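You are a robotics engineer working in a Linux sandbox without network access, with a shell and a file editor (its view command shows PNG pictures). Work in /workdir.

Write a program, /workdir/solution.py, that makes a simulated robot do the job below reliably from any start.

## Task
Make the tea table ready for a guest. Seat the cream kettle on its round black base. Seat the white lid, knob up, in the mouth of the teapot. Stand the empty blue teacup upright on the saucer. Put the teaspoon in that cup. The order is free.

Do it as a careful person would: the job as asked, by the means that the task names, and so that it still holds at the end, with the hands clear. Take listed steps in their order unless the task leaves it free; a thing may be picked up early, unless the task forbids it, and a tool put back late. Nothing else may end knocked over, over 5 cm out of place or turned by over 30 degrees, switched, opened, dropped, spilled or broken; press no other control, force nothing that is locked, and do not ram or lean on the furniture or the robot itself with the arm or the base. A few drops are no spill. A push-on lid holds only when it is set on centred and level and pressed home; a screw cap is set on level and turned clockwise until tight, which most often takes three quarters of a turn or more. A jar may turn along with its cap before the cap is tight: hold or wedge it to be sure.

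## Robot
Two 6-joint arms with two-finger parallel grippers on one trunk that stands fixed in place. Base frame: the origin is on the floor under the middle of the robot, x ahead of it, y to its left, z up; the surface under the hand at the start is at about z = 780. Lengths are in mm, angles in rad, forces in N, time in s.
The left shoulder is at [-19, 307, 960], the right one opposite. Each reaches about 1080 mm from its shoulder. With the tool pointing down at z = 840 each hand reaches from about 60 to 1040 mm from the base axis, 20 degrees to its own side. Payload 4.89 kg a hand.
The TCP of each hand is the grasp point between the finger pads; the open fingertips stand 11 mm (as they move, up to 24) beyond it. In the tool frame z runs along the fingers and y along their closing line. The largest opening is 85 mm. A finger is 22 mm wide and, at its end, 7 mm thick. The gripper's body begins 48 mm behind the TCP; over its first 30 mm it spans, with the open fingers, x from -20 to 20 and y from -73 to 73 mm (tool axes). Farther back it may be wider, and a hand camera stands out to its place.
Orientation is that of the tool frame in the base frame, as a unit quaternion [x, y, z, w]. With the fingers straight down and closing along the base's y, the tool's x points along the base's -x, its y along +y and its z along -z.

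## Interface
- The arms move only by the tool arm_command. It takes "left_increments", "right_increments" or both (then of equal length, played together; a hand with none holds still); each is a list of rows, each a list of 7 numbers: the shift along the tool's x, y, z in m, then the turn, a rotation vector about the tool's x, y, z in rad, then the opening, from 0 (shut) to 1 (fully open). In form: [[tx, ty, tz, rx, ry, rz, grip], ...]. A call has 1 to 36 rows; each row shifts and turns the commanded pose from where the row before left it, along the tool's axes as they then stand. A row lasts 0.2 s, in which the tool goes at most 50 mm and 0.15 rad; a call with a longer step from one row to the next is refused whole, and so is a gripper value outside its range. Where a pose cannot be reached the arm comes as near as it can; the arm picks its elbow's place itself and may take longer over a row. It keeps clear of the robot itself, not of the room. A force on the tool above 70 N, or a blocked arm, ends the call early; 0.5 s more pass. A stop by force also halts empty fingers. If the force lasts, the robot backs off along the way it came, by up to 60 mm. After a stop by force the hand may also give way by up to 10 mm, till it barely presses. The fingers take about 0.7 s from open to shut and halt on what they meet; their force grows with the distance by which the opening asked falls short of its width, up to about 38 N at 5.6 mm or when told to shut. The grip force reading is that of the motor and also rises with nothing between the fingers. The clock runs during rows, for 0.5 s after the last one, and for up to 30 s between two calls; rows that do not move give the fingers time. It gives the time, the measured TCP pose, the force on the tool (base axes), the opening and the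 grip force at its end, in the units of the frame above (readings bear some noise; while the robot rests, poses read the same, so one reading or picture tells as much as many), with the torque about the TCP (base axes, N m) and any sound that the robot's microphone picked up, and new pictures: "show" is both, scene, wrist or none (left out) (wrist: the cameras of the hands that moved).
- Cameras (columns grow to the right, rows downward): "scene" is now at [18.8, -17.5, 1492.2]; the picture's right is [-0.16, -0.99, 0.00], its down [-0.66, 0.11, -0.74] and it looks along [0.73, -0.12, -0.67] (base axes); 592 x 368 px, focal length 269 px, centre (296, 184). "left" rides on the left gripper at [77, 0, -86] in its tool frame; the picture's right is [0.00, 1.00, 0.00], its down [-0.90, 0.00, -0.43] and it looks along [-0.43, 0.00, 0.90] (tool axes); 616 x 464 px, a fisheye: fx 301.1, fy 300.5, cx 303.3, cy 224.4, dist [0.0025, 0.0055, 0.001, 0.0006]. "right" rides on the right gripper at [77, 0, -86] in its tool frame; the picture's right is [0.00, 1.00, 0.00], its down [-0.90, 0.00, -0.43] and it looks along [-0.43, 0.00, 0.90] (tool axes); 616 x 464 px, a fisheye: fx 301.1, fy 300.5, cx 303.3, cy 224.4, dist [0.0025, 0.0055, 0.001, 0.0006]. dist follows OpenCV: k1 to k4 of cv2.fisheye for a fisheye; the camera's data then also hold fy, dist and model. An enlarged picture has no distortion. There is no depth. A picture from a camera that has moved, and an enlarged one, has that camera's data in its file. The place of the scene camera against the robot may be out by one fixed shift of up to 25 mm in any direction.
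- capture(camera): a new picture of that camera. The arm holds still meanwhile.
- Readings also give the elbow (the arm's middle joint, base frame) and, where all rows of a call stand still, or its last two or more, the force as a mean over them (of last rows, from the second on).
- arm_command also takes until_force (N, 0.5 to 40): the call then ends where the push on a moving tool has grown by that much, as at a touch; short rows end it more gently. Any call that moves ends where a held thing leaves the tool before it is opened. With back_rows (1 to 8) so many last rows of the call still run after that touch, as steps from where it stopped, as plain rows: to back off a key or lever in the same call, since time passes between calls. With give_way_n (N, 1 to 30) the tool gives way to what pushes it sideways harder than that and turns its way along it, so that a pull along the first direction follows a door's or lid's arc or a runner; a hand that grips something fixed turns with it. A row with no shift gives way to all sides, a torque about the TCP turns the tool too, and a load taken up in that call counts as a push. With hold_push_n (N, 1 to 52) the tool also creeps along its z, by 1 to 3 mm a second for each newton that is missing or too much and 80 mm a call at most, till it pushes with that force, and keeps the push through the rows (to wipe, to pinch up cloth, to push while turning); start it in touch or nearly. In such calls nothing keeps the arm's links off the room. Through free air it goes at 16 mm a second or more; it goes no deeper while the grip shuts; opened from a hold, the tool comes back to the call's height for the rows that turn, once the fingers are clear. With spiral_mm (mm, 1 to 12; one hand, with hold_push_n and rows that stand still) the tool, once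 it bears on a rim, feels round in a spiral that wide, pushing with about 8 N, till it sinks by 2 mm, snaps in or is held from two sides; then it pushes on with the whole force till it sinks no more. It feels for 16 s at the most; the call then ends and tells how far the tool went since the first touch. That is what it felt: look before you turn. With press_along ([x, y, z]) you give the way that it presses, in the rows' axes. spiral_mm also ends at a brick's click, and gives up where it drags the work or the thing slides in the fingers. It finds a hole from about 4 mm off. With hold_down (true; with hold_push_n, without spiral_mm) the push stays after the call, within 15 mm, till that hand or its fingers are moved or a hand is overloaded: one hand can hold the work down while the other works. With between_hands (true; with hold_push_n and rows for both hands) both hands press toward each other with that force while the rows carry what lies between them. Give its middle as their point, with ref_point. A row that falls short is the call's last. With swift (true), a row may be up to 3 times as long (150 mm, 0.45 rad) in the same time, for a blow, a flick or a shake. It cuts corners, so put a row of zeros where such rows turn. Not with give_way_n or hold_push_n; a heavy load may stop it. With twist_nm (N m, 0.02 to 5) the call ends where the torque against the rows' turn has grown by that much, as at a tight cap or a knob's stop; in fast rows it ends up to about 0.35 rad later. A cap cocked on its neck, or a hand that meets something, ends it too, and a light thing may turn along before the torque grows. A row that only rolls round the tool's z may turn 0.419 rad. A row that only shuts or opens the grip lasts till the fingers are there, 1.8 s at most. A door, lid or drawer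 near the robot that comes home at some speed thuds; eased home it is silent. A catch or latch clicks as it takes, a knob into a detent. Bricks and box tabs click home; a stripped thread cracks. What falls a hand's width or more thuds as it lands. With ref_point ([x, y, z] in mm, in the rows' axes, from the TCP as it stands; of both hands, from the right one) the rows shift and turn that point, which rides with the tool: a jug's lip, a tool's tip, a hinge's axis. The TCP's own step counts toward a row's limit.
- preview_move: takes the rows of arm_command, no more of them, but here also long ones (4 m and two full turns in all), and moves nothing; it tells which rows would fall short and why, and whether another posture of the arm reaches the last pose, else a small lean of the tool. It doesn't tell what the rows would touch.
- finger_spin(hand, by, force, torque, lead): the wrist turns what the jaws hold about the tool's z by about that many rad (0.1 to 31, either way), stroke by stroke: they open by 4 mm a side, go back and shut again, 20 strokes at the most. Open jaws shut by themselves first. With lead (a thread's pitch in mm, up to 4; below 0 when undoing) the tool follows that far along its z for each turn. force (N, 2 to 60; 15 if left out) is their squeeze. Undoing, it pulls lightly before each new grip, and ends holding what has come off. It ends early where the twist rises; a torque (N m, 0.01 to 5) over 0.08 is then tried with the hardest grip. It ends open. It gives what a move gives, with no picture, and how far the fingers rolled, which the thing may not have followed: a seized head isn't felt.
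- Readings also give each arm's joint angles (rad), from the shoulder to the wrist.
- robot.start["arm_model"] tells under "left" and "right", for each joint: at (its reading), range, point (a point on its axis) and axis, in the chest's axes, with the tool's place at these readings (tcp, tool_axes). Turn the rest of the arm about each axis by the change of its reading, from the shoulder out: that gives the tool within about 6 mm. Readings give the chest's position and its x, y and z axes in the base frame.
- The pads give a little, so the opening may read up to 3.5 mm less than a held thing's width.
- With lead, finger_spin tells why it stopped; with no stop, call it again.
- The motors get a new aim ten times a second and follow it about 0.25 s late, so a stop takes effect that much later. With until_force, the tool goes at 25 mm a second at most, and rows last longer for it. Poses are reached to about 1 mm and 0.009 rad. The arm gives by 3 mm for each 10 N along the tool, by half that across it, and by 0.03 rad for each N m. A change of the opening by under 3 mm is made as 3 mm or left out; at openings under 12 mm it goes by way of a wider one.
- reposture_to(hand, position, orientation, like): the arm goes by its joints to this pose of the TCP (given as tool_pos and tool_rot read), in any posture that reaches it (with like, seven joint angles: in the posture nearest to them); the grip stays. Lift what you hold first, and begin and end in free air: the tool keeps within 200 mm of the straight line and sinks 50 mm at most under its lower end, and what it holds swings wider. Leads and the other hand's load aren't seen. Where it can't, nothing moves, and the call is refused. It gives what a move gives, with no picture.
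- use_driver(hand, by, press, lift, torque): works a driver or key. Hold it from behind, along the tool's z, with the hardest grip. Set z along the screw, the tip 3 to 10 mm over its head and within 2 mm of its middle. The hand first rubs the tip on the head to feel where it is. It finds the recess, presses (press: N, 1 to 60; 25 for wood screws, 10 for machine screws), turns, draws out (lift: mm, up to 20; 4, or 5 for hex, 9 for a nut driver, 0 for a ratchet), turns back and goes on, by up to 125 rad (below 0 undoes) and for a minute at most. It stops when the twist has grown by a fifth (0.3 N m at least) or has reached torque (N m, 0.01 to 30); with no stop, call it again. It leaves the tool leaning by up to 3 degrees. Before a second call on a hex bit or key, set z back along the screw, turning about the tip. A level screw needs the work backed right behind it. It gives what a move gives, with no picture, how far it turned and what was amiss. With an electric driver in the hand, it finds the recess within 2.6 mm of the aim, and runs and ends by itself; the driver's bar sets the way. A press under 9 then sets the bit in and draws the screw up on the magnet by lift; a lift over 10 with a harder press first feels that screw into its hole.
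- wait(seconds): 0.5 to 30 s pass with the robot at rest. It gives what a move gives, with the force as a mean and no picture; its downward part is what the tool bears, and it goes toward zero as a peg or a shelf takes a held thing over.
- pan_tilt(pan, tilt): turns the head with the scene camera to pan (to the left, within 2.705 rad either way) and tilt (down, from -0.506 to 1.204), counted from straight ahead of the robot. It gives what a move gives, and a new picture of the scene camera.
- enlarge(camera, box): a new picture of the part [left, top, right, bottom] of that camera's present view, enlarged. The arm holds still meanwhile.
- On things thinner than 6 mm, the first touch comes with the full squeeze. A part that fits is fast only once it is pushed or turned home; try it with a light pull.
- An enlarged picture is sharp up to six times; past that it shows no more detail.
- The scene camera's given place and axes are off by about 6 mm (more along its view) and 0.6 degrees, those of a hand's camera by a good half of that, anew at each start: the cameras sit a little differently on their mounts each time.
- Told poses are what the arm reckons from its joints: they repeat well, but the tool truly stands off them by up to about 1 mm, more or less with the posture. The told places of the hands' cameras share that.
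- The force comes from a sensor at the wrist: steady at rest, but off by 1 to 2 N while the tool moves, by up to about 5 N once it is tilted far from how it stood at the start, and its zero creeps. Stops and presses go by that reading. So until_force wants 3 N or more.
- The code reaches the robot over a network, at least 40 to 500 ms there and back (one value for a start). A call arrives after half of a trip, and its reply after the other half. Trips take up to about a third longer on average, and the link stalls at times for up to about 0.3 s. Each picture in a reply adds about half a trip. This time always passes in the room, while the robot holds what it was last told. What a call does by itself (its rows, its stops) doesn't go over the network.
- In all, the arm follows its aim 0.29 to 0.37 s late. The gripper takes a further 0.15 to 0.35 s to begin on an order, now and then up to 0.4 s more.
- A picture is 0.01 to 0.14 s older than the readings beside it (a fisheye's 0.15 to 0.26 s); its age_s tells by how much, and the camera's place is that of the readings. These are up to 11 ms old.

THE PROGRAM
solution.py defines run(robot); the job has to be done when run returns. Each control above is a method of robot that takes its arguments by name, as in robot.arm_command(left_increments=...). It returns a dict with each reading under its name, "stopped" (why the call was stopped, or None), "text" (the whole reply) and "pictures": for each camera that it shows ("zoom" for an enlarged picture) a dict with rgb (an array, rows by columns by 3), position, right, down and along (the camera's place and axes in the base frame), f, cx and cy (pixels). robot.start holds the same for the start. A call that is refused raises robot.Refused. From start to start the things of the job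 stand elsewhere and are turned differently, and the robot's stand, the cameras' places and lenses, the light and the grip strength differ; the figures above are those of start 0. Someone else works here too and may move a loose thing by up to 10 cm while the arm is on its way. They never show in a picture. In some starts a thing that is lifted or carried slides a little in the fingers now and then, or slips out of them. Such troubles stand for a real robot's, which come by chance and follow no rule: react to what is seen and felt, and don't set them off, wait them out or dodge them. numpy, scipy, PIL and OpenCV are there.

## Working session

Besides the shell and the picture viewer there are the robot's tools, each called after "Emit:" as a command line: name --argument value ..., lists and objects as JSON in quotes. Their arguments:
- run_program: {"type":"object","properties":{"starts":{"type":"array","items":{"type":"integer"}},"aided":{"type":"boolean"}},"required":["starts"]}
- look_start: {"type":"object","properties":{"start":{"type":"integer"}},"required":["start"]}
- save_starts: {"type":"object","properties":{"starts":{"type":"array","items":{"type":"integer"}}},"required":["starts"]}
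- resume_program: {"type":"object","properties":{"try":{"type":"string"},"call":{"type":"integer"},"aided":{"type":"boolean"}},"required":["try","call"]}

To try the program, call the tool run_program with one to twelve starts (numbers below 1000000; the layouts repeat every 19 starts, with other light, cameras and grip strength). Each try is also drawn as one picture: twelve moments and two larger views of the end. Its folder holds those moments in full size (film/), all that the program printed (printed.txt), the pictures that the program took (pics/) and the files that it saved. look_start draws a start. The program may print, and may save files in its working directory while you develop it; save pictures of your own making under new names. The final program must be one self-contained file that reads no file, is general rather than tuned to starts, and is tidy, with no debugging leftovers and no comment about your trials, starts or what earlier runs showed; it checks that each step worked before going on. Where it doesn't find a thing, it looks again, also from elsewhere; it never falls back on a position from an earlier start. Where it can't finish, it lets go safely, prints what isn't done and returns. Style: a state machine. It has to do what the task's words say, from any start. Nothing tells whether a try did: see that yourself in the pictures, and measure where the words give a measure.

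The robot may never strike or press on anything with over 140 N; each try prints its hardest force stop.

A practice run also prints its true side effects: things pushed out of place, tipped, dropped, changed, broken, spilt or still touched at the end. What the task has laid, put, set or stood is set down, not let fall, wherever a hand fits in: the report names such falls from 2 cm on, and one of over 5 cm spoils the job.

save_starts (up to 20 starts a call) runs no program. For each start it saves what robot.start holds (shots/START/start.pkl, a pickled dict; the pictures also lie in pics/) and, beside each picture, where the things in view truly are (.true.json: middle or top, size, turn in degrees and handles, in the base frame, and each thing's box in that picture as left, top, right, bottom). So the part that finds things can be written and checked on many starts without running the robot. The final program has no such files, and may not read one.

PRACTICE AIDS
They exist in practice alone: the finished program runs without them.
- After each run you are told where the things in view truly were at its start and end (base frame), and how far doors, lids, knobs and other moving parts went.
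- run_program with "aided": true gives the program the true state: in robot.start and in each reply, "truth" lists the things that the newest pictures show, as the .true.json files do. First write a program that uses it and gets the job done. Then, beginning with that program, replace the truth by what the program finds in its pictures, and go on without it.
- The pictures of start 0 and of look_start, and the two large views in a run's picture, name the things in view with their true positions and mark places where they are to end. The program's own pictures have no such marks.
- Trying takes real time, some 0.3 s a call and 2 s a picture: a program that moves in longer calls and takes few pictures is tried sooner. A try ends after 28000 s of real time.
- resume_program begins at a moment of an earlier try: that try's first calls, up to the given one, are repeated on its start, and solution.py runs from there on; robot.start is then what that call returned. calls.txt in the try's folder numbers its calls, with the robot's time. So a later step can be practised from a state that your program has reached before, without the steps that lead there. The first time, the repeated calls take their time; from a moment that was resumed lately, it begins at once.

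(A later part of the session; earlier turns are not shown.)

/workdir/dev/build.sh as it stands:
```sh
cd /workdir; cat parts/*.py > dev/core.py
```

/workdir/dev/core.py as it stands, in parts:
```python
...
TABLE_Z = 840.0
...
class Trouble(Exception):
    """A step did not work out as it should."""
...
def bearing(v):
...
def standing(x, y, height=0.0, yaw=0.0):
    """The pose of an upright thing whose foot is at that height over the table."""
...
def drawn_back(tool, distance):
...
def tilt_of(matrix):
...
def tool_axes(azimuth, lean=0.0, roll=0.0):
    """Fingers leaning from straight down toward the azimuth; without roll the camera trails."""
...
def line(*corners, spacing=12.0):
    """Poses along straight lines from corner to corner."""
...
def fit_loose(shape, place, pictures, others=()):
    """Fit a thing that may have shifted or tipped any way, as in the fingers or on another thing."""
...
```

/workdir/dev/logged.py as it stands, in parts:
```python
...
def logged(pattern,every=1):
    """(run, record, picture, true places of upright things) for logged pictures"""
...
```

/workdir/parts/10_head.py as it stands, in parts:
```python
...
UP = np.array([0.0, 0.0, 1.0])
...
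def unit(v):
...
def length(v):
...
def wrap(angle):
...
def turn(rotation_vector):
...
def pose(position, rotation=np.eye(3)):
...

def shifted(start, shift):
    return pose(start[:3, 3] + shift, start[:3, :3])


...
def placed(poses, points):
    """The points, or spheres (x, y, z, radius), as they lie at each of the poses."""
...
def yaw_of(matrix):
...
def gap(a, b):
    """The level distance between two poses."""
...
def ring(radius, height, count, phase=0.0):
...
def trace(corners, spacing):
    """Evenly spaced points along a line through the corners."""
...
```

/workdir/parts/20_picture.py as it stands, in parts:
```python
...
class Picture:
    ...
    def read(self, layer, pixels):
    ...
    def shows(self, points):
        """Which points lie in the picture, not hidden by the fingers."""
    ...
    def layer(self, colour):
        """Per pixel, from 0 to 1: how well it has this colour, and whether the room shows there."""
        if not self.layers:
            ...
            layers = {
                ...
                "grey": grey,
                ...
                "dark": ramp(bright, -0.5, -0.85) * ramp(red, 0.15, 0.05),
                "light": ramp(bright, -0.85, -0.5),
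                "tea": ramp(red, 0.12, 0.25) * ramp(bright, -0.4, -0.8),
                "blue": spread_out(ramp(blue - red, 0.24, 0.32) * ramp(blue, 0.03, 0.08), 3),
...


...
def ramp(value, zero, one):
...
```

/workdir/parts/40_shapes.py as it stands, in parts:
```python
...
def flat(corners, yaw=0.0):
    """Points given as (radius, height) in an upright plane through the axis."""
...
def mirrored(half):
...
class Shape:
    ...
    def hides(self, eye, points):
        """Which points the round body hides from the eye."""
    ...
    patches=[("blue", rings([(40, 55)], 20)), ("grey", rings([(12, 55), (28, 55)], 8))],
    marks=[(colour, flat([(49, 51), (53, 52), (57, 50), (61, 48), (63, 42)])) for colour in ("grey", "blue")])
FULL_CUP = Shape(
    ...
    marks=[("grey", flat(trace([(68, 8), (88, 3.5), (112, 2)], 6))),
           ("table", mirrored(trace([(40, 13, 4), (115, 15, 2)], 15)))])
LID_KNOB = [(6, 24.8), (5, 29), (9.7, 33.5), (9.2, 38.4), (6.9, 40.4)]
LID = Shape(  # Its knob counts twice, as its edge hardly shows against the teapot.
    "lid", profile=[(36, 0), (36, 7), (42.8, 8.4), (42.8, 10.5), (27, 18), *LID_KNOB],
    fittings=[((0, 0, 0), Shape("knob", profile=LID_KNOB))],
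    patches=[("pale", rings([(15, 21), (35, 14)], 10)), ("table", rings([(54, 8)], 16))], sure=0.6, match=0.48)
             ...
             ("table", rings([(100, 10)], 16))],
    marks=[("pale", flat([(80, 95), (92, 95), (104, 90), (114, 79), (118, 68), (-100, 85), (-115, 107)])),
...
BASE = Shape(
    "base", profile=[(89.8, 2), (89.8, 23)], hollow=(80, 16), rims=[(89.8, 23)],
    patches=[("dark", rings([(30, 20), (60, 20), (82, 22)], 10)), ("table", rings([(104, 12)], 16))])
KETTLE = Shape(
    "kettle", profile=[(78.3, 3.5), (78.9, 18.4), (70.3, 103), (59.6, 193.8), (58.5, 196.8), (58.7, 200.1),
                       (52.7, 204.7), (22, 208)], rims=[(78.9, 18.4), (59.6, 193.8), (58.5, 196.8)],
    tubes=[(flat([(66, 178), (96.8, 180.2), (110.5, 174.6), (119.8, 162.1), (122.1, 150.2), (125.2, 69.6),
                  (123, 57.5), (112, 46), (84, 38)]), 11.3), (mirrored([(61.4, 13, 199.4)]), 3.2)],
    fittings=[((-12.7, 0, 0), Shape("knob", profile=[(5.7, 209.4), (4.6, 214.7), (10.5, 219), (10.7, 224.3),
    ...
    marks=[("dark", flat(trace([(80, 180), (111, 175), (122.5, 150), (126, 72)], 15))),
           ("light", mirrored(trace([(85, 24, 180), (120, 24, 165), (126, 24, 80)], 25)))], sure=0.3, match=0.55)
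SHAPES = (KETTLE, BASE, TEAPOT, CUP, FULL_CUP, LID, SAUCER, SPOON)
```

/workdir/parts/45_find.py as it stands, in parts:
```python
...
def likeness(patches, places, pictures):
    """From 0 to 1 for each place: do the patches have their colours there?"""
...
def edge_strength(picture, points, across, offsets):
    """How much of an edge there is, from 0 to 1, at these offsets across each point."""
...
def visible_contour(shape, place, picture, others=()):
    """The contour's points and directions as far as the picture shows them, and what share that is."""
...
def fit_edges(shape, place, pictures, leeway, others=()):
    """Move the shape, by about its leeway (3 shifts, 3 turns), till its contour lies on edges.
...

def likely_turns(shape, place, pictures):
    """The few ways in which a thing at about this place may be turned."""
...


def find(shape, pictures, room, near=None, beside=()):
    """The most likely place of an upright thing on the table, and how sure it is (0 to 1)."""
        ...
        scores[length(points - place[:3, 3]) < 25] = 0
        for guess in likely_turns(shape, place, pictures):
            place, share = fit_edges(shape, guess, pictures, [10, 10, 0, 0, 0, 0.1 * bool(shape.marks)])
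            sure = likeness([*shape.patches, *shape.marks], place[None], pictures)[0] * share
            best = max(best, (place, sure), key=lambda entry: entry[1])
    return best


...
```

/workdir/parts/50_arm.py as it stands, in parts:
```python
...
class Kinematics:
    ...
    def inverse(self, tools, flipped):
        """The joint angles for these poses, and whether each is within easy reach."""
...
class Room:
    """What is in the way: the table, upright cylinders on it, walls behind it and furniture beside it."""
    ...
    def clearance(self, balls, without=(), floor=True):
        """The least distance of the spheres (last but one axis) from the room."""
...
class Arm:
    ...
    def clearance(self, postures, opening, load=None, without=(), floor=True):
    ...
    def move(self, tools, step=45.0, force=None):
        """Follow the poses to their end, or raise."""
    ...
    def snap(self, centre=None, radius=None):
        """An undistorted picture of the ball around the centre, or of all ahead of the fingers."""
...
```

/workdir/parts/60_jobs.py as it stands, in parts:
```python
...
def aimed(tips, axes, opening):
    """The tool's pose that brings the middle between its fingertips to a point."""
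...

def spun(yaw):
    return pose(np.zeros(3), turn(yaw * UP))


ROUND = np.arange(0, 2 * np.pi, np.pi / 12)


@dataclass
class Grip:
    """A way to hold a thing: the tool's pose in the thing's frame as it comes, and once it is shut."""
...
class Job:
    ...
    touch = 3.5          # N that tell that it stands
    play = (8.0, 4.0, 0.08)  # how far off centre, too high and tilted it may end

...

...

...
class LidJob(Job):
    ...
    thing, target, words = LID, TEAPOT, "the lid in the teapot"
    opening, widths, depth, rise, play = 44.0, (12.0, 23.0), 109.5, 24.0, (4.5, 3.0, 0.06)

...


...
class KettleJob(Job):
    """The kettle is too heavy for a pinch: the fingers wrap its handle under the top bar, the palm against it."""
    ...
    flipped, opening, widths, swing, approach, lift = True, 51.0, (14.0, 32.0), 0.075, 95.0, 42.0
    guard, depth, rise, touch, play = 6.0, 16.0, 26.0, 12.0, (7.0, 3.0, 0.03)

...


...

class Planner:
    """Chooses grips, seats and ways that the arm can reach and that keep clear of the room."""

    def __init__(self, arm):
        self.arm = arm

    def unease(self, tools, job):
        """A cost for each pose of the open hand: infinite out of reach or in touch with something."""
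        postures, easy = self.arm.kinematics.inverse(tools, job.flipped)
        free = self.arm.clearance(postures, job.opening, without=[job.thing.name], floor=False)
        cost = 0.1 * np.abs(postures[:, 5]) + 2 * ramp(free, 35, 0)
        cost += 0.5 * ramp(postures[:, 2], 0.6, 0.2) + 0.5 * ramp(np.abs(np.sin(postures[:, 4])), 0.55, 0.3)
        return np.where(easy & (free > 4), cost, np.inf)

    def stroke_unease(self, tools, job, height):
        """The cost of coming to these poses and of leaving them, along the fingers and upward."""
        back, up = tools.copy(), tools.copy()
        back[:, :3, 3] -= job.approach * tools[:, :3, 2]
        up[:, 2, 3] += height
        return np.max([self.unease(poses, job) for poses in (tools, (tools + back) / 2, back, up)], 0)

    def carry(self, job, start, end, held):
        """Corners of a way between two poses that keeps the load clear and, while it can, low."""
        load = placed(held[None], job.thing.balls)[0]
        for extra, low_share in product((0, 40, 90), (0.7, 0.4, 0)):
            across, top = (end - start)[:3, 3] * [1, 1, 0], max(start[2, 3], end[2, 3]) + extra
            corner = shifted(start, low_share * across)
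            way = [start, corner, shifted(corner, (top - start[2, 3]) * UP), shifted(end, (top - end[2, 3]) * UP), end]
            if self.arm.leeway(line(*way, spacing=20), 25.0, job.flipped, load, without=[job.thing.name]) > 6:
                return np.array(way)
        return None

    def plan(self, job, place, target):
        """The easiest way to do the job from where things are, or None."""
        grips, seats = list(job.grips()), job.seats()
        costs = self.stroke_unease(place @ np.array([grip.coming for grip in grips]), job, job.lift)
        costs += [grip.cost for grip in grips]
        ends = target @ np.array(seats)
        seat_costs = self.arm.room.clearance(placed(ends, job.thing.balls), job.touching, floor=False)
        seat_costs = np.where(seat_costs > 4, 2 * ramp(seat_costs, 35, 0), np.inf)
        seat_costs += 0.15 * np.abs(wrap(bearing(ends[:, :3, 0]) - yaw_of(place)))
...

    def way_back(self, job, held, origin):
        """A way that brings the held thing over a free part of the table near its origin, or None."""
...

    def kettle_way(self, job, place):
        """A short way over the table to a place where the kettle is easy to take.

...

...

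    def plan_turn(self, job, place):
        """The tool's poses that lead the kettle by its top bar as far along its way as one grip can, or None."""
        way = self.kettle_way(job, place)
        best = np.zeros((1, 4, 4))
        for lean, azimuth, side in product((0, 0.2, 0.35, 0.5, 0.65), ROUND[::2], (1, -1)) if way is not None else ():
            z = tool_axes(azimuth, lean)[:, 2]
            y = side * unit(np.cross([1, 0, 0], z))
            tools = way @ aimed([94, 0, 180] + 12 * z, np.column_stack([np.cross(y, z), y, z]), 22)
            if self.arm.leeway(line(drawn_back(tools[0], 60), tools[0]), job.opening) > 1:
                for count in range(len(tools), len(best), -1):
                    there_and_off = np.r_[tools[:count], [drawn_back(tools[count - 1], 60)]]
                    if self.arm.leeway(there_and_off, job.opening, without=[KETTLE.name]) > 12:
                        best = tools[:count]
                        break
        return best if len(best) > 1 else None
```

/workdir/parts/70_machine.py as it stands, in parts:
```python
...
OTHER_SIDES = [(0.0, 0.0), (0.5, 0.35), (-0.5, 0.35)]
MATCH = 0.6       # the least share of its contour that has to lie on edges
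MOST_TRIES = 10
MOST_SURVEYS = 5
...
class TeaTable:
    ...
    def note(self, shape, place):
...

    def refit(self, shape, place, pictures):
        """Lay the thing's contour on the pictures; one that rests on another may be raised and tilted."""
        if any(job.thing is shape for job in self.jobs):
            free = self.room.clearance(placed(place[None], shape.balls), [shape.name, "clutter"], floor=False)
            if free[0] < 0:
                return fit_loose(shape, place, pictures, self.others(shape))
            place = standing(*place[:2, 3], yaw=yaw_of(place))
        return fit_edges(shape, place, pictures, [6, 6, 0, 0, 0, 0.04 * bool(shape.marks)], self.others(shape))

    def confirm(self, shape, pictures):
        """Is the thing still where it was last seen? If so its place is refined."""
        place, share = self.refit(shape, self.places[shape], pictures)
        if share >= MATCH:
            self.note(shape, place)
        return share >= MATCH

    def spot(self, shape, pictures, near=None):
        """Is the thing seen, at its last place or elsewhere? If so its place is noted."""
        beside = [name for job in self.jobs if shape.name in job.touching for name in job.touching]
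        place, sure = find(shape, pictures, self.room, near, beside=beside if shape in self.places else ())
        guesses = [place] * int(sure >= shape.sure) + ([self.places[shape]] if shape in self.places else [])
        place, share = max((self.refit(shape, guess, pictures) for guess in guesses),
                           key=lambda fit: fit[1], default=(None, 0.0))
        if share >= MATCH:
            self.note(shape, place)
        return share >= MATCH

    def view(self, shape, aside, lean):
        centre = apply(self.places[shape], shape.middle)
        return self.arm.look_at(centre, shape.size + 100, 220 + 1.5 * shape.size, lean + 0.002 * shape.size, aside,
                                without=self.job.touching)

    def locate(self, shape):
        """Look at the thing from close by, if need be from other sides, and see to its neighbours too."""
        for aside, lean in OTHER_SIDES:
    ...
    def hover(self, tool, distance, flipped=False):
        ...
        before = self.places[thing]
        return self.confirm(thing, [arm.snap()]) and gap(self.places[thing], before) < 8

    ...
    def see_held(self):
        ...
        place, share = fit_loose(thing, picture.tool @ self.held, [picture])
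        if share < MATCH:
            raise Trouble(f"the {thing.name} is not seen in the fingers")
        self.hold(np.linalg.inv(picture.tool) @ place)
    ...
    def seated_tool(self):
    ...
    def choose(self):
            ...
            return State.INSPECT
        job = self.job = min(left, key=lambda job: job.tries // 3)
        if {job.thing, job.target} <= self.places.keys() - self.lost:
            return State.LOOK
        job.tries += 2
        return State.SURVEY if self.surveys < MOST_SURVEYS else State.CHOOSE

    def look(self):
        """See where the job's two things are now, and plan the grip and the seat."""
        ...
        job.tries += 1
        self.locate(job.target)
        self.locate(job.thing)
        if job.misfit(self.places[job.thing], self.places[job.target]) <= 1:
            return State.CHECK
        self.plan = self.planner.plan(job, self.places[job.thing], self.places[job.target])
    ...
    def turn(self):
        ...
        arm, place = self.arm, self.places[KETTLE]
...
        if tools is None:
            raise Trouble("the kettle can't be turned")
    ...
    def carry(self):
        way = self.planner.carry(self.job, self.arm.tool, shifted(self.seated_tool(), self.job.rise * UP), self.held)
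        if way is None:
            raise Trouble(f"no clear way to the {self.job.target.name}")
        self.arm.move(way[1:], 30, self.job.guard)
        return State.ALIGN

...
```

View /tmp/v1.png

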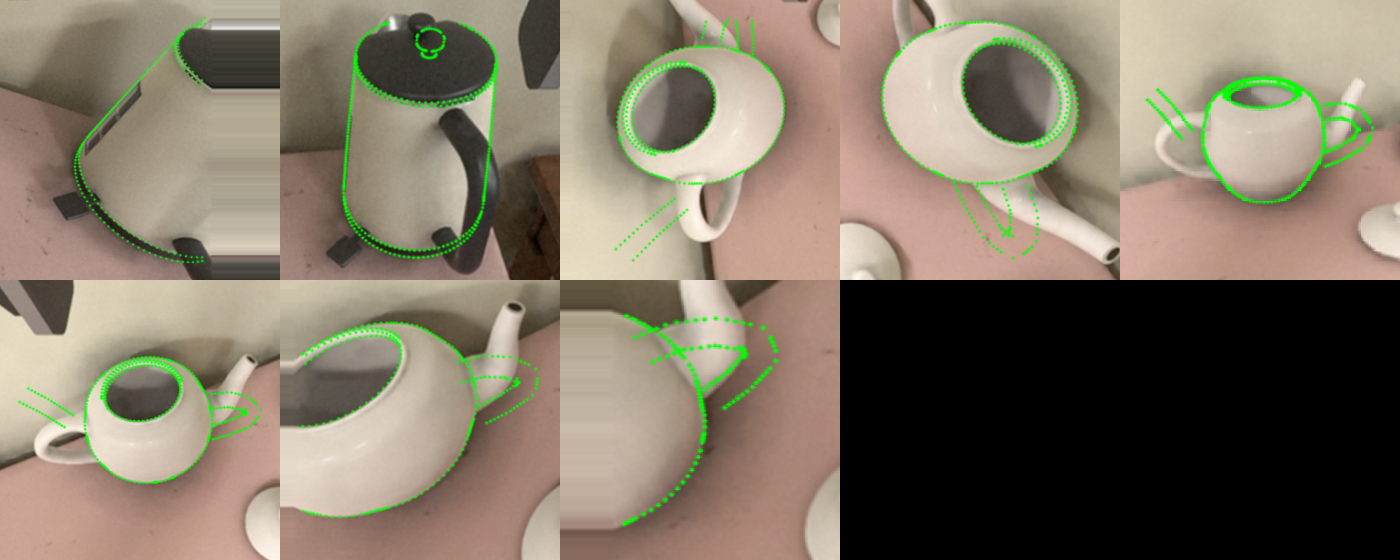

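```bash
cd /workdir && cat > dev/ed.py <<'E'
def edit(p,*pairs):
    p='/workdir/parts/'+p;s=open(p).read()
    for a,b in pairs:
        assert s.count(a)==1,(p,a,s.count(a))
        s=s.replace(a,b)
    open(p,'w').write(s)
def between(p,a,b,new):
    p='/workdir/parts/'+p;s=open(p).read()
    assert s.count(a)==1,(p,a,s.count(a));i=s.index(a);j=s.index(b,i+1) if b else len(s)
    open(p,'w').write(s[:i]+new+s[j:])
E
PYTHONPATH=dev python - <<'E'
from ed import *
between('45_find.py','def likely_turns','def find(','''def tube_edges(shape, places, pictures):
    """How much of its tubes shows as edges, for a thing that stands on one spot, turned in these ways."""
    total, foot = np.zeros(len(places)), places[0, :3, 3]
    for (centres, radius), picture, way in product(shape.tubes, pictures, (1, -1)):
        centres = placed(places, centres[::2])
        across = unit(np.cross(np.gradient(centres, axis=1), picture.position - centres)).reshape(-1, 3)
        points = centres.reshape(-1, 3) + way * radius * across
        seen = picture.shows(points)
        seen[seen] = ~shape.hides(picture.position - foot, points[seen] - foot)
        strength = edge_strength(picture, points, across, np.linspace(-1.5, 1.5, 4)).max(1)
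        total += (seen * (strength - 0.25)).reshape(len(places), -1).sum(1)
    return np.maximum(total, 0)


def turned_right(shape, place, pictures):
    """The place of a thing that stands about here, turned so that its marks and tubes fit."""
    spins = np.array([spun(yaw) for yaw in np.arange(0, 2 * np.pi, 0.04)])
    if len(shape.profile):
        places = fit_edges(shape, place, pictures, [10, 10, 0, 0, 0, 0])[0] @ spins
        scores = tube_edges(shape, places, pictures)
    else:
        places, scores = np.concatenate([shifted(place, shift) @ spins for shift in (0, *ring(3.0, 0, 5))]), 1.0
    return places[(scores * likeness(shape.marks, places, pictures)).argmax()]


''')
edit('45_find.py',('''        for guess in likely_turns(shape, place, pictures):
            place, share = fit_edges(shape, guess, pictures, [10, 10, 0, 0, 0, 0.1 * bool(shape.marks)])
            sure = likeness([*shape.patches, *shape.marks], place[None], pictures)[0] * share
            best = max(best, (place, sure), key=lambda entry: entry[1])
''','''        if shape.marks:
            place = turned_right(shape, place, pictures)
        place, share = fit_edges(shape, place, pictures, [10, 10, 0, 0, 0, 0.1 * bool(shape.marks)])
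        sure = likeness([*shape.patches, *shape.marks], place[None], pictures)[0] * share
        best = max(best, (place, sure), key=lambda entry: entry[1])
'''))
edit('40_shapes.py',
('''(-115, 107)])),
           ("table", mirrored([(100, 25, 90), (115, 25, 75), (140, 0, 75)]))], match=0.5)''','''(-115, 107)]))],
    match=0.5)'''),
(''' 15))),
           ("light", mirrored(trace([(85, 24, 180), (120, 24, 165), (126, 24, 80)], 25)))], sure=0.3''',''' 15)))], sure=0.3'''),
('''[(colour, flat([(49, 51), (53, 52), (57, 50), (61, 48), (63, 42)])) for colour in ("grey", "blue")])''','''[("blue", flat([(49, 51), (53, 52), (57, 50), (61, 48), (63, 42)]))])'''))
edit('20_picture.py',('''                "light": ramp(bright, -0.85, -0.5),
''',''))
edit('60_jobs.py',('''def spun(yaw):
    return pose(np.zeros(3), turn(yaw * UP))


''',''))
edit('10_head.py',('''def shifted(start''','''def spun(yaw):
    return pose(np.zeros(3), turn(yaw * UP))


def shifted(start'''))
E
sh dev/build.sh; python dev/t_survey.py '01*' &
cat > dev/t_close.py <<'E'
from logged import *
import collections
R=collections.defaultdict(list)
for run,d,pic,P in logged(sys.argv[1],int(sys.argv[2])):
    if d['opening']<25 or d['n']<24: continue
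    for sh,p in P.items():
        others=[(s,q) for s,q in P.items() if s is not sh]
        if p[2,3]>850 or visible_contour(sh,p,pic,others)[2]<.7 or length(p[:3,3]-pic.position)>520: continue
        if sh is BASE and KETTLE in P and gap(P[KETTLE],p)<100: continue
        q,s=find(sh,[pic],Room(pic.table),near=shifted(p,[30,20,0]))
        e=(99,99) if q is None else (gap(p,q),abs(np.degrees(wrap(yaw_of(p)-yaw_of(q))))*bool(sh.marks))
        R[sh.name].append([s,*e,likeness(sh.patches[:1],p[None],[pic])[0]])
        if (e[0]>5 or e[1]>6) and s>=sh.sure: print('WRONG',run,d['n'],sh.name,round(s,2),np.round(e))
for k,r in R.items():
    r=np.array(r);print(k,len(r),'sure',np.percentile(r[:,0],[0,10,50]),'err',np.percentile(r[:,1],[50,90]),'yaw',np.percentile(r[:,2],[50,90]),'own',np.percentile(r[:,3],[0,10]))
E
python dev/t_close.py '01[37]*' 2; wait
```

```text
WRONG 017_start1 232 cup 0.67 [ 1. 47.]
WRONG 017_start12 84 spoon 0.51 [7. 0.]
WRONG 017_start7 55 spoon 0.57 [ 96. 176.]
lid 11 sure [0.82 0.84 0.93] err [0.84 1.42] yaw [0. 0.] own [0.95 0.98]
cup 21 sure [0.67 0.7  0.82] err [0.77 1.67] yaw [0.61 1.22] own [0.96 1.  ]
saucer 19 sure [0.38 0.48 0.58] err [1.32 2.85] yaw [0. 0.] own [0.58 0.61]
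spoon 21 sure [0.35 0.57 0.93] err [1.21 6.78] yaw [0.41 1.23] own [0.   0.32]
base 12 sure [0.78 0.8  0.9 ] err [2.   2.18] yaw [0. 0.] own [0.96 0.99]
teapot 3 sure [0.65 0.67 0.73] err [1.27 1.49] yaw [0.23 0.47] own [1. 1.]
0_start2 |kett 0.76 0 -0d |base 0.90 1 |teap 0.73 1 0d |cup 0.87 1 1d |full 0.61 |lid 0.95 0 |sauc 0.79 1 |spoo 0.93 0 1d 4s
0_start7 |kett 0.65 2 -0d |base 0.59 2 |teap 0.73 2 0d |cup 0.90 2 0d |full 0.71 |lid 0.91 2 |sauc 0.66 1 |spoo 0.90 1 1d 5s
1_start3 |kett 0.58 1 -0d |base 0.79 1 |teap 0.71 0 -0d |cup 0.92 0 -1d |full 0.67 |lid 0.95 0 |sauc 0.73 1 |spoo 0.95 0 -0d 5s
3_start3 |kett 0.65 1 -0d |base 0.80 1 |teap 0.70 0 -0d |cup 0.92 0 -1d |full 0.66 |lid 0.93 0 |sauc 0.75 1 |spoo 0.96 0 -0d 4s
4_start1 |kett 0.68 1 -0d |base 0.93 1 |teap 0.72 1 1d |cup 0.83 1 1d |full 0.68 |lid 0.93 1 |sauc 0.74 1 |spoo 0.88 1 0d 4s
4_start9 |kett 0.70 1 0d |base 0.84 1 |teap 0.67 0 -0d |cup 0.80 1 1d |full 0.72 |lid 0.94 0 |sauc 0.62 1 |spoo 0.91 1 0d 5s
7_start1 |kett 0.68 1 -0d |base 0.94 1 |teap 0.72 1 1d |cup 0.84 1 1d |full 0.68 |lid 0.94 1 |sauc 0.74 1 |spoo 0.88 1 0d 4s
7_start12 |kett 0.68 2 -0d |base 0.93 1 |teap 0.69 1 -1d |cup 0.84 2 -1d |full 0.56 |lid 0.87 1 |sauc 0.70 1 |spoo 0.93 2 0d 4s
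7_start14 |kett 0.71 1 0d |base 0.86 2 |teap 0.71 1 0d |cup 0.81 2 1d |full 0.60 |lid 0.96 1 |sauc 0.66 1 |spoo 0.95 0 1d 3s
7_start7 |kett 0.62 2 -0d |base 0.61 1 |teap 0.77 1 0d |cup 0.88 1 0d |full 0.71 |lid 0.91 1 |sauc 0.69 1 |spoo 0.89 1 1d 4s
```

```bash
cd /workdir && PYTHONPATH=dev python - <<'E'
from ed import *
edit('40_shapes.py',(', sure=0.3, match=0.55)',', match=0.55)'),('''(115, 15, 2)], 15)))])''','''(115, 15, 2)], 15)))], sure=0.5)'''))
edit('70_machine.py',("MATCH = 0.6       # the least share of its contour that has to lie on edges\n",""))
between('70_machine.py','    def refit(','    def view(','''    def refit(self, shape, place, pictures):
        """Lay the thing's contour on the pictures; one that rests on another may be raised, or else tilted."""
        others = self.others(shape)
        if shape is BASE and any(other is KETTLE and gap(there, place) < 30 for other, there in others):
            return place, 1.0  # Too little of it shows; the kettle's height tells that it is there.
        free = self.room.clearance(placed(place[None], shape.balls), [shape.name, "clutter"], floor=False)[0]
        rests = free < 0 and any(job.thing is shape for job in self.jobs)
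        upright = standing(*place[:2, 3], rests * (place[2, 3] - TABLE_Z), yaw_of(place))
        fit, share = fit_edges(shape, upright, pictures, [6, 6, 6 * rests, 0, 0, 0.04 * bool(shape.marks)], others)
        if rests and (share < shape.match + 0.1 or tilt_of(place) > 0.3):
            fit, share = fit_loose(shape, place, pictures, others)
        if shape is LID and likeness(shape.patches[:1], fit[None], pictures)[0] < 0.6:
            return place, 0.0  # The teapot's open mouth has the lid's outline, but is dark.
        return fit, share

    def confirm(self, shape, pictures):
        """Is the thing still where it was last seen? If so its place is refined."""
        place, share = self.refit(shape, self.places[shape], pictures)
        if share >= shape.match:
            self.note(shape, place)
        return share >= shape.match

    def spot(self, shape, pictures, near=None):
        """Is the thing seen, at its last place or elsewhere? If so its place is noted."""
        beside = [name for job in self.jobs if shape.name in job.touching for name in job.touching]
        place, sure = find(shape, pictures, self.room, near, beside=beside if shape in self.places else ())
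        guesses = ([self.places[shape]] if shape in self.places else []) + [place] * int(sure >= shape.sure)
        place, share = max((self.refit(shape, guess, pictures) for guess in guesses),
                           key=lambda fit: fit[1], default=(None, 0.0))
        if share >= shape.match:
            self.note(shape, place)
        return share >= shape.match

''')
edit('70_machine.py',
('''        return self.confirm(thing, [arm.snap()]) and gap(self.places[thing], before) < 8''','''        return self.spot(thing, [arm.snap()], before) and gap(self.places[thing], before) < 8'''),
('''        if share < MATCH:
            raise Trouble(f"the {thing.name} is not seen''','''        if share < thing.match:
            raise Trouble(f"the {thing.name} is not seen'''),
('''        self.locate(job.target)
        self.locate(job.thing)
''','''        self.locate(job.thing)
        self.locate(job.target)
'''),
('''        tools = self.planner.plan_turn(self.job, place)
''','''        tools = self.planner.plan_turn(self.job, place)
'''),
('''        way = self.planner.carry(self.job, self.arm.tool, shifted(self.seated_tool(), self.job.rise * UP), self.held)
        if way is None:
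            raise Trouble(f"no clear way to the {self.job.target.name}")
        self.arm.move(way[1:], 30, self.job.guard)
''','''        job = self.job
        found = self.planner.way_to_seat(job, self.held, self.places[job.target], self.plan.seat)
        if found is None:
            raise Trouble(f"no clear way to the {job.target.name}")
        self.plan.seat, way = found
        self.arm.move(way[1:], 30, job.guard)
'''))
between('60_jobs.py','class Planner:','    def way_back(','''class Planner:
    """Chooses grips, seats and ways that the arm can reach and that keep clear of the room."""

    def __init__(self, arm):
        self.arm = arm
        self.dice = np.random.default_rng(0)

    def whim(self, job, count):
        """Random costs, so that a job that has failed is not tried the same way again and again."""
        return self.dice.uniform(0, 0.25 * max(job.tries - 2, 0), count)

    def unease(self, tools, job):
        """A cost for each pose of the open hand: infinite out of reach or in touch with something."""
        postures, easy = self.arm.kinematics.inverse(tools, job.flipped)
        free = self.arm.clearance(postures, job.opening, np.zeros((0, 4)), [job.thing.name], floor=False)
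        cost = 0.1 * np.abs(postures[:, 5]) + 2 * ramp(free, 35, 0)
        cost += 0.5 * ramp(postures[:, 2], 0.6, 0.2) + 0.5 * ramp(np.abs(np.sin(postures[:, 4])), 0.55, 0.3)
        return np.where(easy & (free > 4), cost, np.inf)

    def stroke_unease(self, tools, job, height):
        """The cost of coming to these poses and of leaving them, along the fingers and upward."""
        back, up = tools.copy(), tools.copy()
        back[:, :3, 3] -= job.approach * tools[:, :3, 2]
        up[:, 2, 3] += height
        return np.max([self.unease(poses, job) for poses in (tools, (tools + back) / 2, back, up)], 0)

    def seat_unease(self, job, ends, yaw):
        """The cost of each of these places for the thing, the more the farther it is turned from that yaw."""
        free = self.arm.room.clearance(placed(ends, job.thing.balls), job.touching, floor=False)
        return np.where(free > 4, 2 * ramp(free, 35, 0), np.inf) + 0.15 * np.abs(wrap(bearing(ends[:, :3, 0]) - yaw))

    def carry(self, job, start, end, held):
        """Corners of a way between two poses that keeps the load clear and, while it can, low."""
        load = placed(held[None], job.thing.balls)[0]

        def leeway(tools):
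            return self.arm.leeway(tools, 25.0, job.flipped, load, without=[job.thing.name])

        need = np.clip(min(leeway(start[None]), leeway(end[None])) - 2, -2, 10)
        for extra, low_share in product((0, 40, 90, 150), (0.7, 0.4, 0)):
            across, top = (end - start)[:3, 3] * [1, 1, 0], max(start[2, 3], end[2, 3]) + extra
            corner = shifted(start, low_share * across)
            way = [start, corner, shifted(corner, (top - start[2, 3]) * UP), shifted(end, (top - end[2, 3]) * UP), end]
            if leeway(line(*way, spacing=20)) > need:
                return np.array(way)
        return None

    def plan(self, job, place, target):
        """The easiest way to do the job from where things are, or None."""
        grips, seats = list(job.grips()), job.seats()
        costs = self.stroke_unease(place @ np.array([grip.coming for grip in grips]), job, job.lift)
        costs += [grip.cost for grip in grips] + self.whim(job, len(grips))
        ends = target @ np.array(seats)
        seat_costs = self.seat_unease(job, ends, yaw_of(place))
        choices = []
        for index in np.argsort(costs)[:40]:
            if np.isfinite(costs[index]):
                totals = costs[index] + seat_costs + self.stroke_unease(ends @ grips[index].shut, job, job.rise)
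                choices += [(total, index, seat) for seat, total in enumerate(totals) if np.isfinite(total)]
        for _, index, seat in sorted(choices)[:25]:
            grip = grips[index]
            start, end = shifted(place @ grip.coming, job.lift * UP), shifted(ends[seat] @ grip.shut, job.rise * UP)
            if self.carry(job, start, end, np.linalg.inv(grip.shut)) is not None:
                return Plan(grip, seats[seat])
        return None

    def way_to_seat(self, job, held, target, planned):
        """A seat for the held thing, if possible the planned one, and the way over it; or None."""
        seats = job.seats()
        ends = target @ np.array(seats)
        tools = ends @ np.linalg.inv(held)
        costs = self.seat_unease(job, ends, yaw_of(target @ planned)) + self.stroke_unease(tools, job, job.rise)
        options = [planned] + [seats[index] for index in np.argsort(costs)[:np.isfinite(costs).sum()]]
        for seat in options:
            way = self.carry(job, self.arm.tool, shifted(target @ seat @ np.linalg.inv(held), job.rise * UP), held)
            if way is not None:
                return seat, way
        return None

''')
between('60_jobs.py','    def plan_turn(',None,'''    def plan_turn(self, job, place):
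        """The tool's poses that lead the kettle as far along its way as one grip can, or None."""
        way, leading = self.kettle_way(job, place), KettleLeading()
        best = ((1, 0.0), None)
        for grip in leading.grips() if way is not None else ():
            tools = way @ grip.shut
            costs = np.maximum.accumulate(self.stroke_unease(tools, leading, 0.0))
            count = np.isfinite(costs).sum()
            rank = (count, -costs[count - 1] - grip.cost - self.whim(job, 1)[0])
            if rank > best[0] and self.arm.leeway(line(drawn_back(tools[0], 60), tools[0]), leading.opening) > 1:
                best = (rank, tools[:count])
        return best[1]


''')
edit('60_jobs.py',('''@dataclass
class Plan:''','''class KettleLeading(Job):
    """To turn the kettle on the table, the top bar of its handle is pinched from above."""
    thing, target, opening = KETTLE, BASE, KettleJob.opening

    def grips(self):
        for lean, azimuth, side in product((0, 0.2, 0.35, 0.5, 0.65), ROUND[::2], (1, -1)):
            z = tool_axes(azimuth, lean)[:, 2]
            y = side * unit(np.cross([1, 0, 0], z))
            tool = aimed([94, 0, 180] + 12 * z, np.column_stack([np.cross(y, z), y, z]), 22)
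            yield Grip(lean, tool, tool)


@dataclass
class Plan:'''),
("6.0, 16.0, 26.0, 12.0, (7.0, 3.0, 0.03)","6.0, 16.0, 26.0, 12.0, (8.0, 2.6, 0.024)"),
("play = (8.0, 4.0, 0.08)","play = (10.0, 4.0, 0.1)"),
("(4.5, 3.0, 0.06)","(5.0, 3.0, 0.07)"))
E
sh dev/build.sh; python /tmp/k3.py | cut -c1-150
```

```text
 0 cup 0.00 | lid 0.20 | [n 11 turn 80 d 68 lean 0.65 0.7s] kettle 0.00 | spoon 0.00 |
 1 cup 0.00 | lid 0.00 | [n 8 turn -80 d 52 lean 0.65 0.5s] kettle 0.00 | spoon 0.00 |
 2 cup 0.00 | lid 0.35 | [n 14 turn 103 d 64 lean 0.65 1.1s] kettle 0.00 | spoon 0.00 |
 3 cup 0.00 | lid 0.35 | [n 4 turn -34 d 24 lean 0.20 0.3s] kettle 0.00 | spoon 0.00 |
 4 cup 0.00 | lid 0.20 | [n 15 turn -46 d 56 lean 0.65 0.7s] kettle 0.00 | spoon 0.00 |
 5 cup 0.00 | lid 0.20 | [n 9 turn -92 d 57 lean 0.50 0.6s] kettle 0.00 | spoon 0.00 |
 6 cup 0.00 | lid 0.20 | [n 6 turn -57 d 38 lean 0.20 0.4s] kettle 0.00 | spoon 0.00 |
 7 cup 0.00 | lid 0.35 | kettle 0.00 | spoon 0.00 |
 8 cup 0.00 | lid 0.35 | [n 13 turn 80 d 103 lean 0.35 0.9s] kettle 0.00 | spoon 0.60 |
 9 cup 0.00 | lid 0.35 | [n 13 turn 115 d 47 lean 0.20 1.0s] kettle 0.00 | spoon 0.00 |
10 cup 0.00 | lid 0.20 | kettle 0.00 | spoon 0.00 |
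11 cup 0.00 | lid 0.35 | kettle 0.00 | spoon 0.60 |
12 cup 0.00 | lid 0.35 | [n 24 turn 115 d 65 lean 0.65 1.8s] kettle 0.00 | spoon 0.00 |
13 cup 0.00 | lid 0.35 | kettle 2.00 | spoon 0.00 |
14 cup 0.00 | lid 0.35 | [n 4 turn 34 d 24 lean 0.65 1.5s] [n 15 turn 149 d 79 lean 0.50 1.1s] kettle 0.00 | spoon 0.80 |
15 cup 0.00 | lid 0.35 | [n 12 turn -126 d 71 lean 0.65 0.8s] kettle 0.00 | spoon 0.00 |
16 cup 0.00 | lid 0.20 | [n 6 turn 34 d 49 lean 0.65 1.9s] [n 13 turn 138 d 75 lean 0.50 0.9s] kettle 0.00 | spoon 0.00 |
17 cup 0.00 | lid 0.50 | [n 13 turn 115 d 57 lean 0.65 0.8s] kettle 0.00 | spoon 0.00 |
18 cup 0.00 | lid 0.35 | kettle 0.00 | spoon 0.00 |
```

```bash
cd /workdir && wc -l parts/*.py && cat solution.py && cat dev/spy.py
```

```text
  150 parts/10_head.py
  155 parts/20_picture.py
   60 parts/30_calib.py
  146 parts/40_shapes.py
  160 parts/45_find.py
  320 parts/50_arm.py
  261 parts/60_jobs.py
  392 parts/70_machine.py
 1644 total
import sys; sys.path.insert(0,'/workdir/dev')
from spy import *
def run(robot):
    run_logged(robot)
"""dev instrumentation: logs states, fits and truth"""
import sys,pickle,time; sys.path.insert(0,'/workdir/dev')
import core
from core import *
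from ds import OFF,SH
np.set_printoptions(precision=1,suppress=True,linewidth=170)
TRUTH={};PICS=[];STEPS=[]
def tp(t):
    if t['name']=='kettle' and t['tilt']:
        y=np.radians(t['yaw']);th=max(t['foot_top_z'][1]-t['foot_top_z'][0]-196,0)/216
        c=np.array([*t['centre'][:2],np.mean(t['foot_top_z'])])+turn(y*UP)@turn([0,-th,0])@[-31.5,0,-98]
        return f"TRUE(nose down) {c[:2]} z{c[2]-840:.0f} yaw{t['yaw']:.0f} tilt{np.degrees(th):.1f}"
    y=np.radians(t['yaw']);c=np.array(t['centre'],float)-OFF[t['name']]*heading(y)
    return f"TRUE {c[:2]} z{t['foot_top_z'][0]-840:.0f} yaw{(t['yaw']+180*(t['name']=='teaspoon')+180)%360-180:.0f} tilt{t.get('tilt')}"
def ps(p): return 'None' if p is None else f"{p[:2,3]} z{p[2,3]-840:.1f} yaw{np.degrees(yaw_of(p)):.0f} tilt{np.degrees(tilt_of(p)):.1f}"
class Spy:
    trace=False
    def __init__(s,robot): s.r=robot;s.start=robot.start;s.Refused=robot.Refused;s.n=0;s.t=0;s.t0=time.time()
    def __getattr__(s,name):
        f=getattr(s.r,name)
        def call(**k):
            if s.n>700 or time.time()-s.t0>1500: raise RuntimeError('dev cap reached')
            r=f(**k);s.n+=1;s.t=r.get('time_s',s.t)
            for t in r.get('truth') or []:
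                if t['name']=='floral teacup' and (abs(t['yaw']-45)<.5 and t['centre'][1]>-30 or t['centre'][0]<350 or t['centre'][2]>1200): continue
                if t['name'] in SH: TRUTH[SH[t['name']]]=(s.n,t)
            if r.get('stopped'): print(f'     #{s.n} stopped: {r["stopped"][:150]}'.replace('the force on the tool changed by as much as was asked','TOUCH').split('TOUCH;')[0],[r.get(x+'_contact_force') for x in ('left','right') if x+'_increments' in k])
            if s.trace and name=='arm_command': print(f'     #{s.n}',*[np.array(r['right_'+x]) for x in ('tool_pos','contact_force','torque','width')],truth(KETTLE,s))
            return r
        return call
def truth(shape,spy):
    return tp(TRUTH[shape][1])+('' if TRUTH[shape][0]==spy.n else f' (old #{TRUTH[shape][0]})') if shape in TRUTH else ''
def instrument(robot):
    spy=Spy(robot);depth=[0]
    f0,e0,s0,o0=core.find,core.fit_edges,Arm.snap,Arm.set_opening
    def find(shape,pics,*a,**k):
        depth[0]+=1;p,s=f0(shape,pics,*a,**k);depth[0]-=1
        print(f'     find {shape.name} {s:.2f} {ps(p)}  {truth(shape,spy)}');return p,s
    def fit(shape,place,pics,lee,*a,**k):
        p,s=e0(shape,place,pics,lee,*a,**k)
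        if not depth[0]:
            print(f'     fit {shape.name} {s:.2f} {ps(p)} d{(p-place)[:3,3]}  {truth(shape,spy)}');FITS.append((spy.n,shape.name,place,p))
        return p,s
    FITS=[]
    l0=core.fit_loose
    def loose(shape,place,pics,*a,**k):
        depth[0]+=1;p,s=l0(shape,place,pics,*a,**k);depth[0]-=1
        print(f'     loose {shape.name} {s:.2f} {ps(p)} d{(p-place)[:3,3]}  {truth(shape,spy)}');FITS.append((spy.n,shape.name,place,p));return p,s
    core.fit_loose=loose
    def snap(self,*a,**k):
        p=s0(self,*a,**k);PICS.append(dict(n=spy.n,data=p.data,tool=p.tool,opening=p.opening,truth={s.name:t for s,(n,t) in TRUTH.items() if n==spy.n}));return p
    def so(self,o):
        f=self.reading('contact_force');o0(self,o)
        print(f'     #{spy.n} opening {o:.0f}: w {self.width:.1f} ff {self.reading("finger_force"):.0f} F {f}->{self.reading("contact_force")} tool {self.tool[:3,3]}')
    core.find,core.fit_edges,Arm.snap,Arm.set_opening=find,fit,snap,so
    for st in State:
        name=st.name.lower()
        if hasattr(TeaTable,name):
            def mk(g,name):
                def h(self,*a,**k):
                    STEPS.append(1);assert len(STEPS)<250,'dev step cap';print(f'{name.upper()} {self.job.thing.name if self.job else ""} #{spy.n} t={spy.t:.0f}');return g(self,*a,**k)
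                return h
            setattr(TeaTable,name,mk(getattr(TeaTable,name),name))
    def save(m):
        pickle.dump(dict(pics=PICS,fits=FITS,err=m.arm.camera_error,table=m.room.table.pose),open('log.pkl','wb'))
    return spy,save
def run_logged(robot,setup=None):
    out=sys.stdout;sys.stdout=open('log.txt','w',buffering=1)
    spy,save=instrument(robot);m=TeaTable(spy)
    if setup: setup(m)
    try: m.run()
    except Exception:
        import traceback;traceback.print_exc(file=sys.stdout);out.write(traceback.format_exc()[-300:])
    finally: save(m);sys.stdout.close();sys.stdout=out
```

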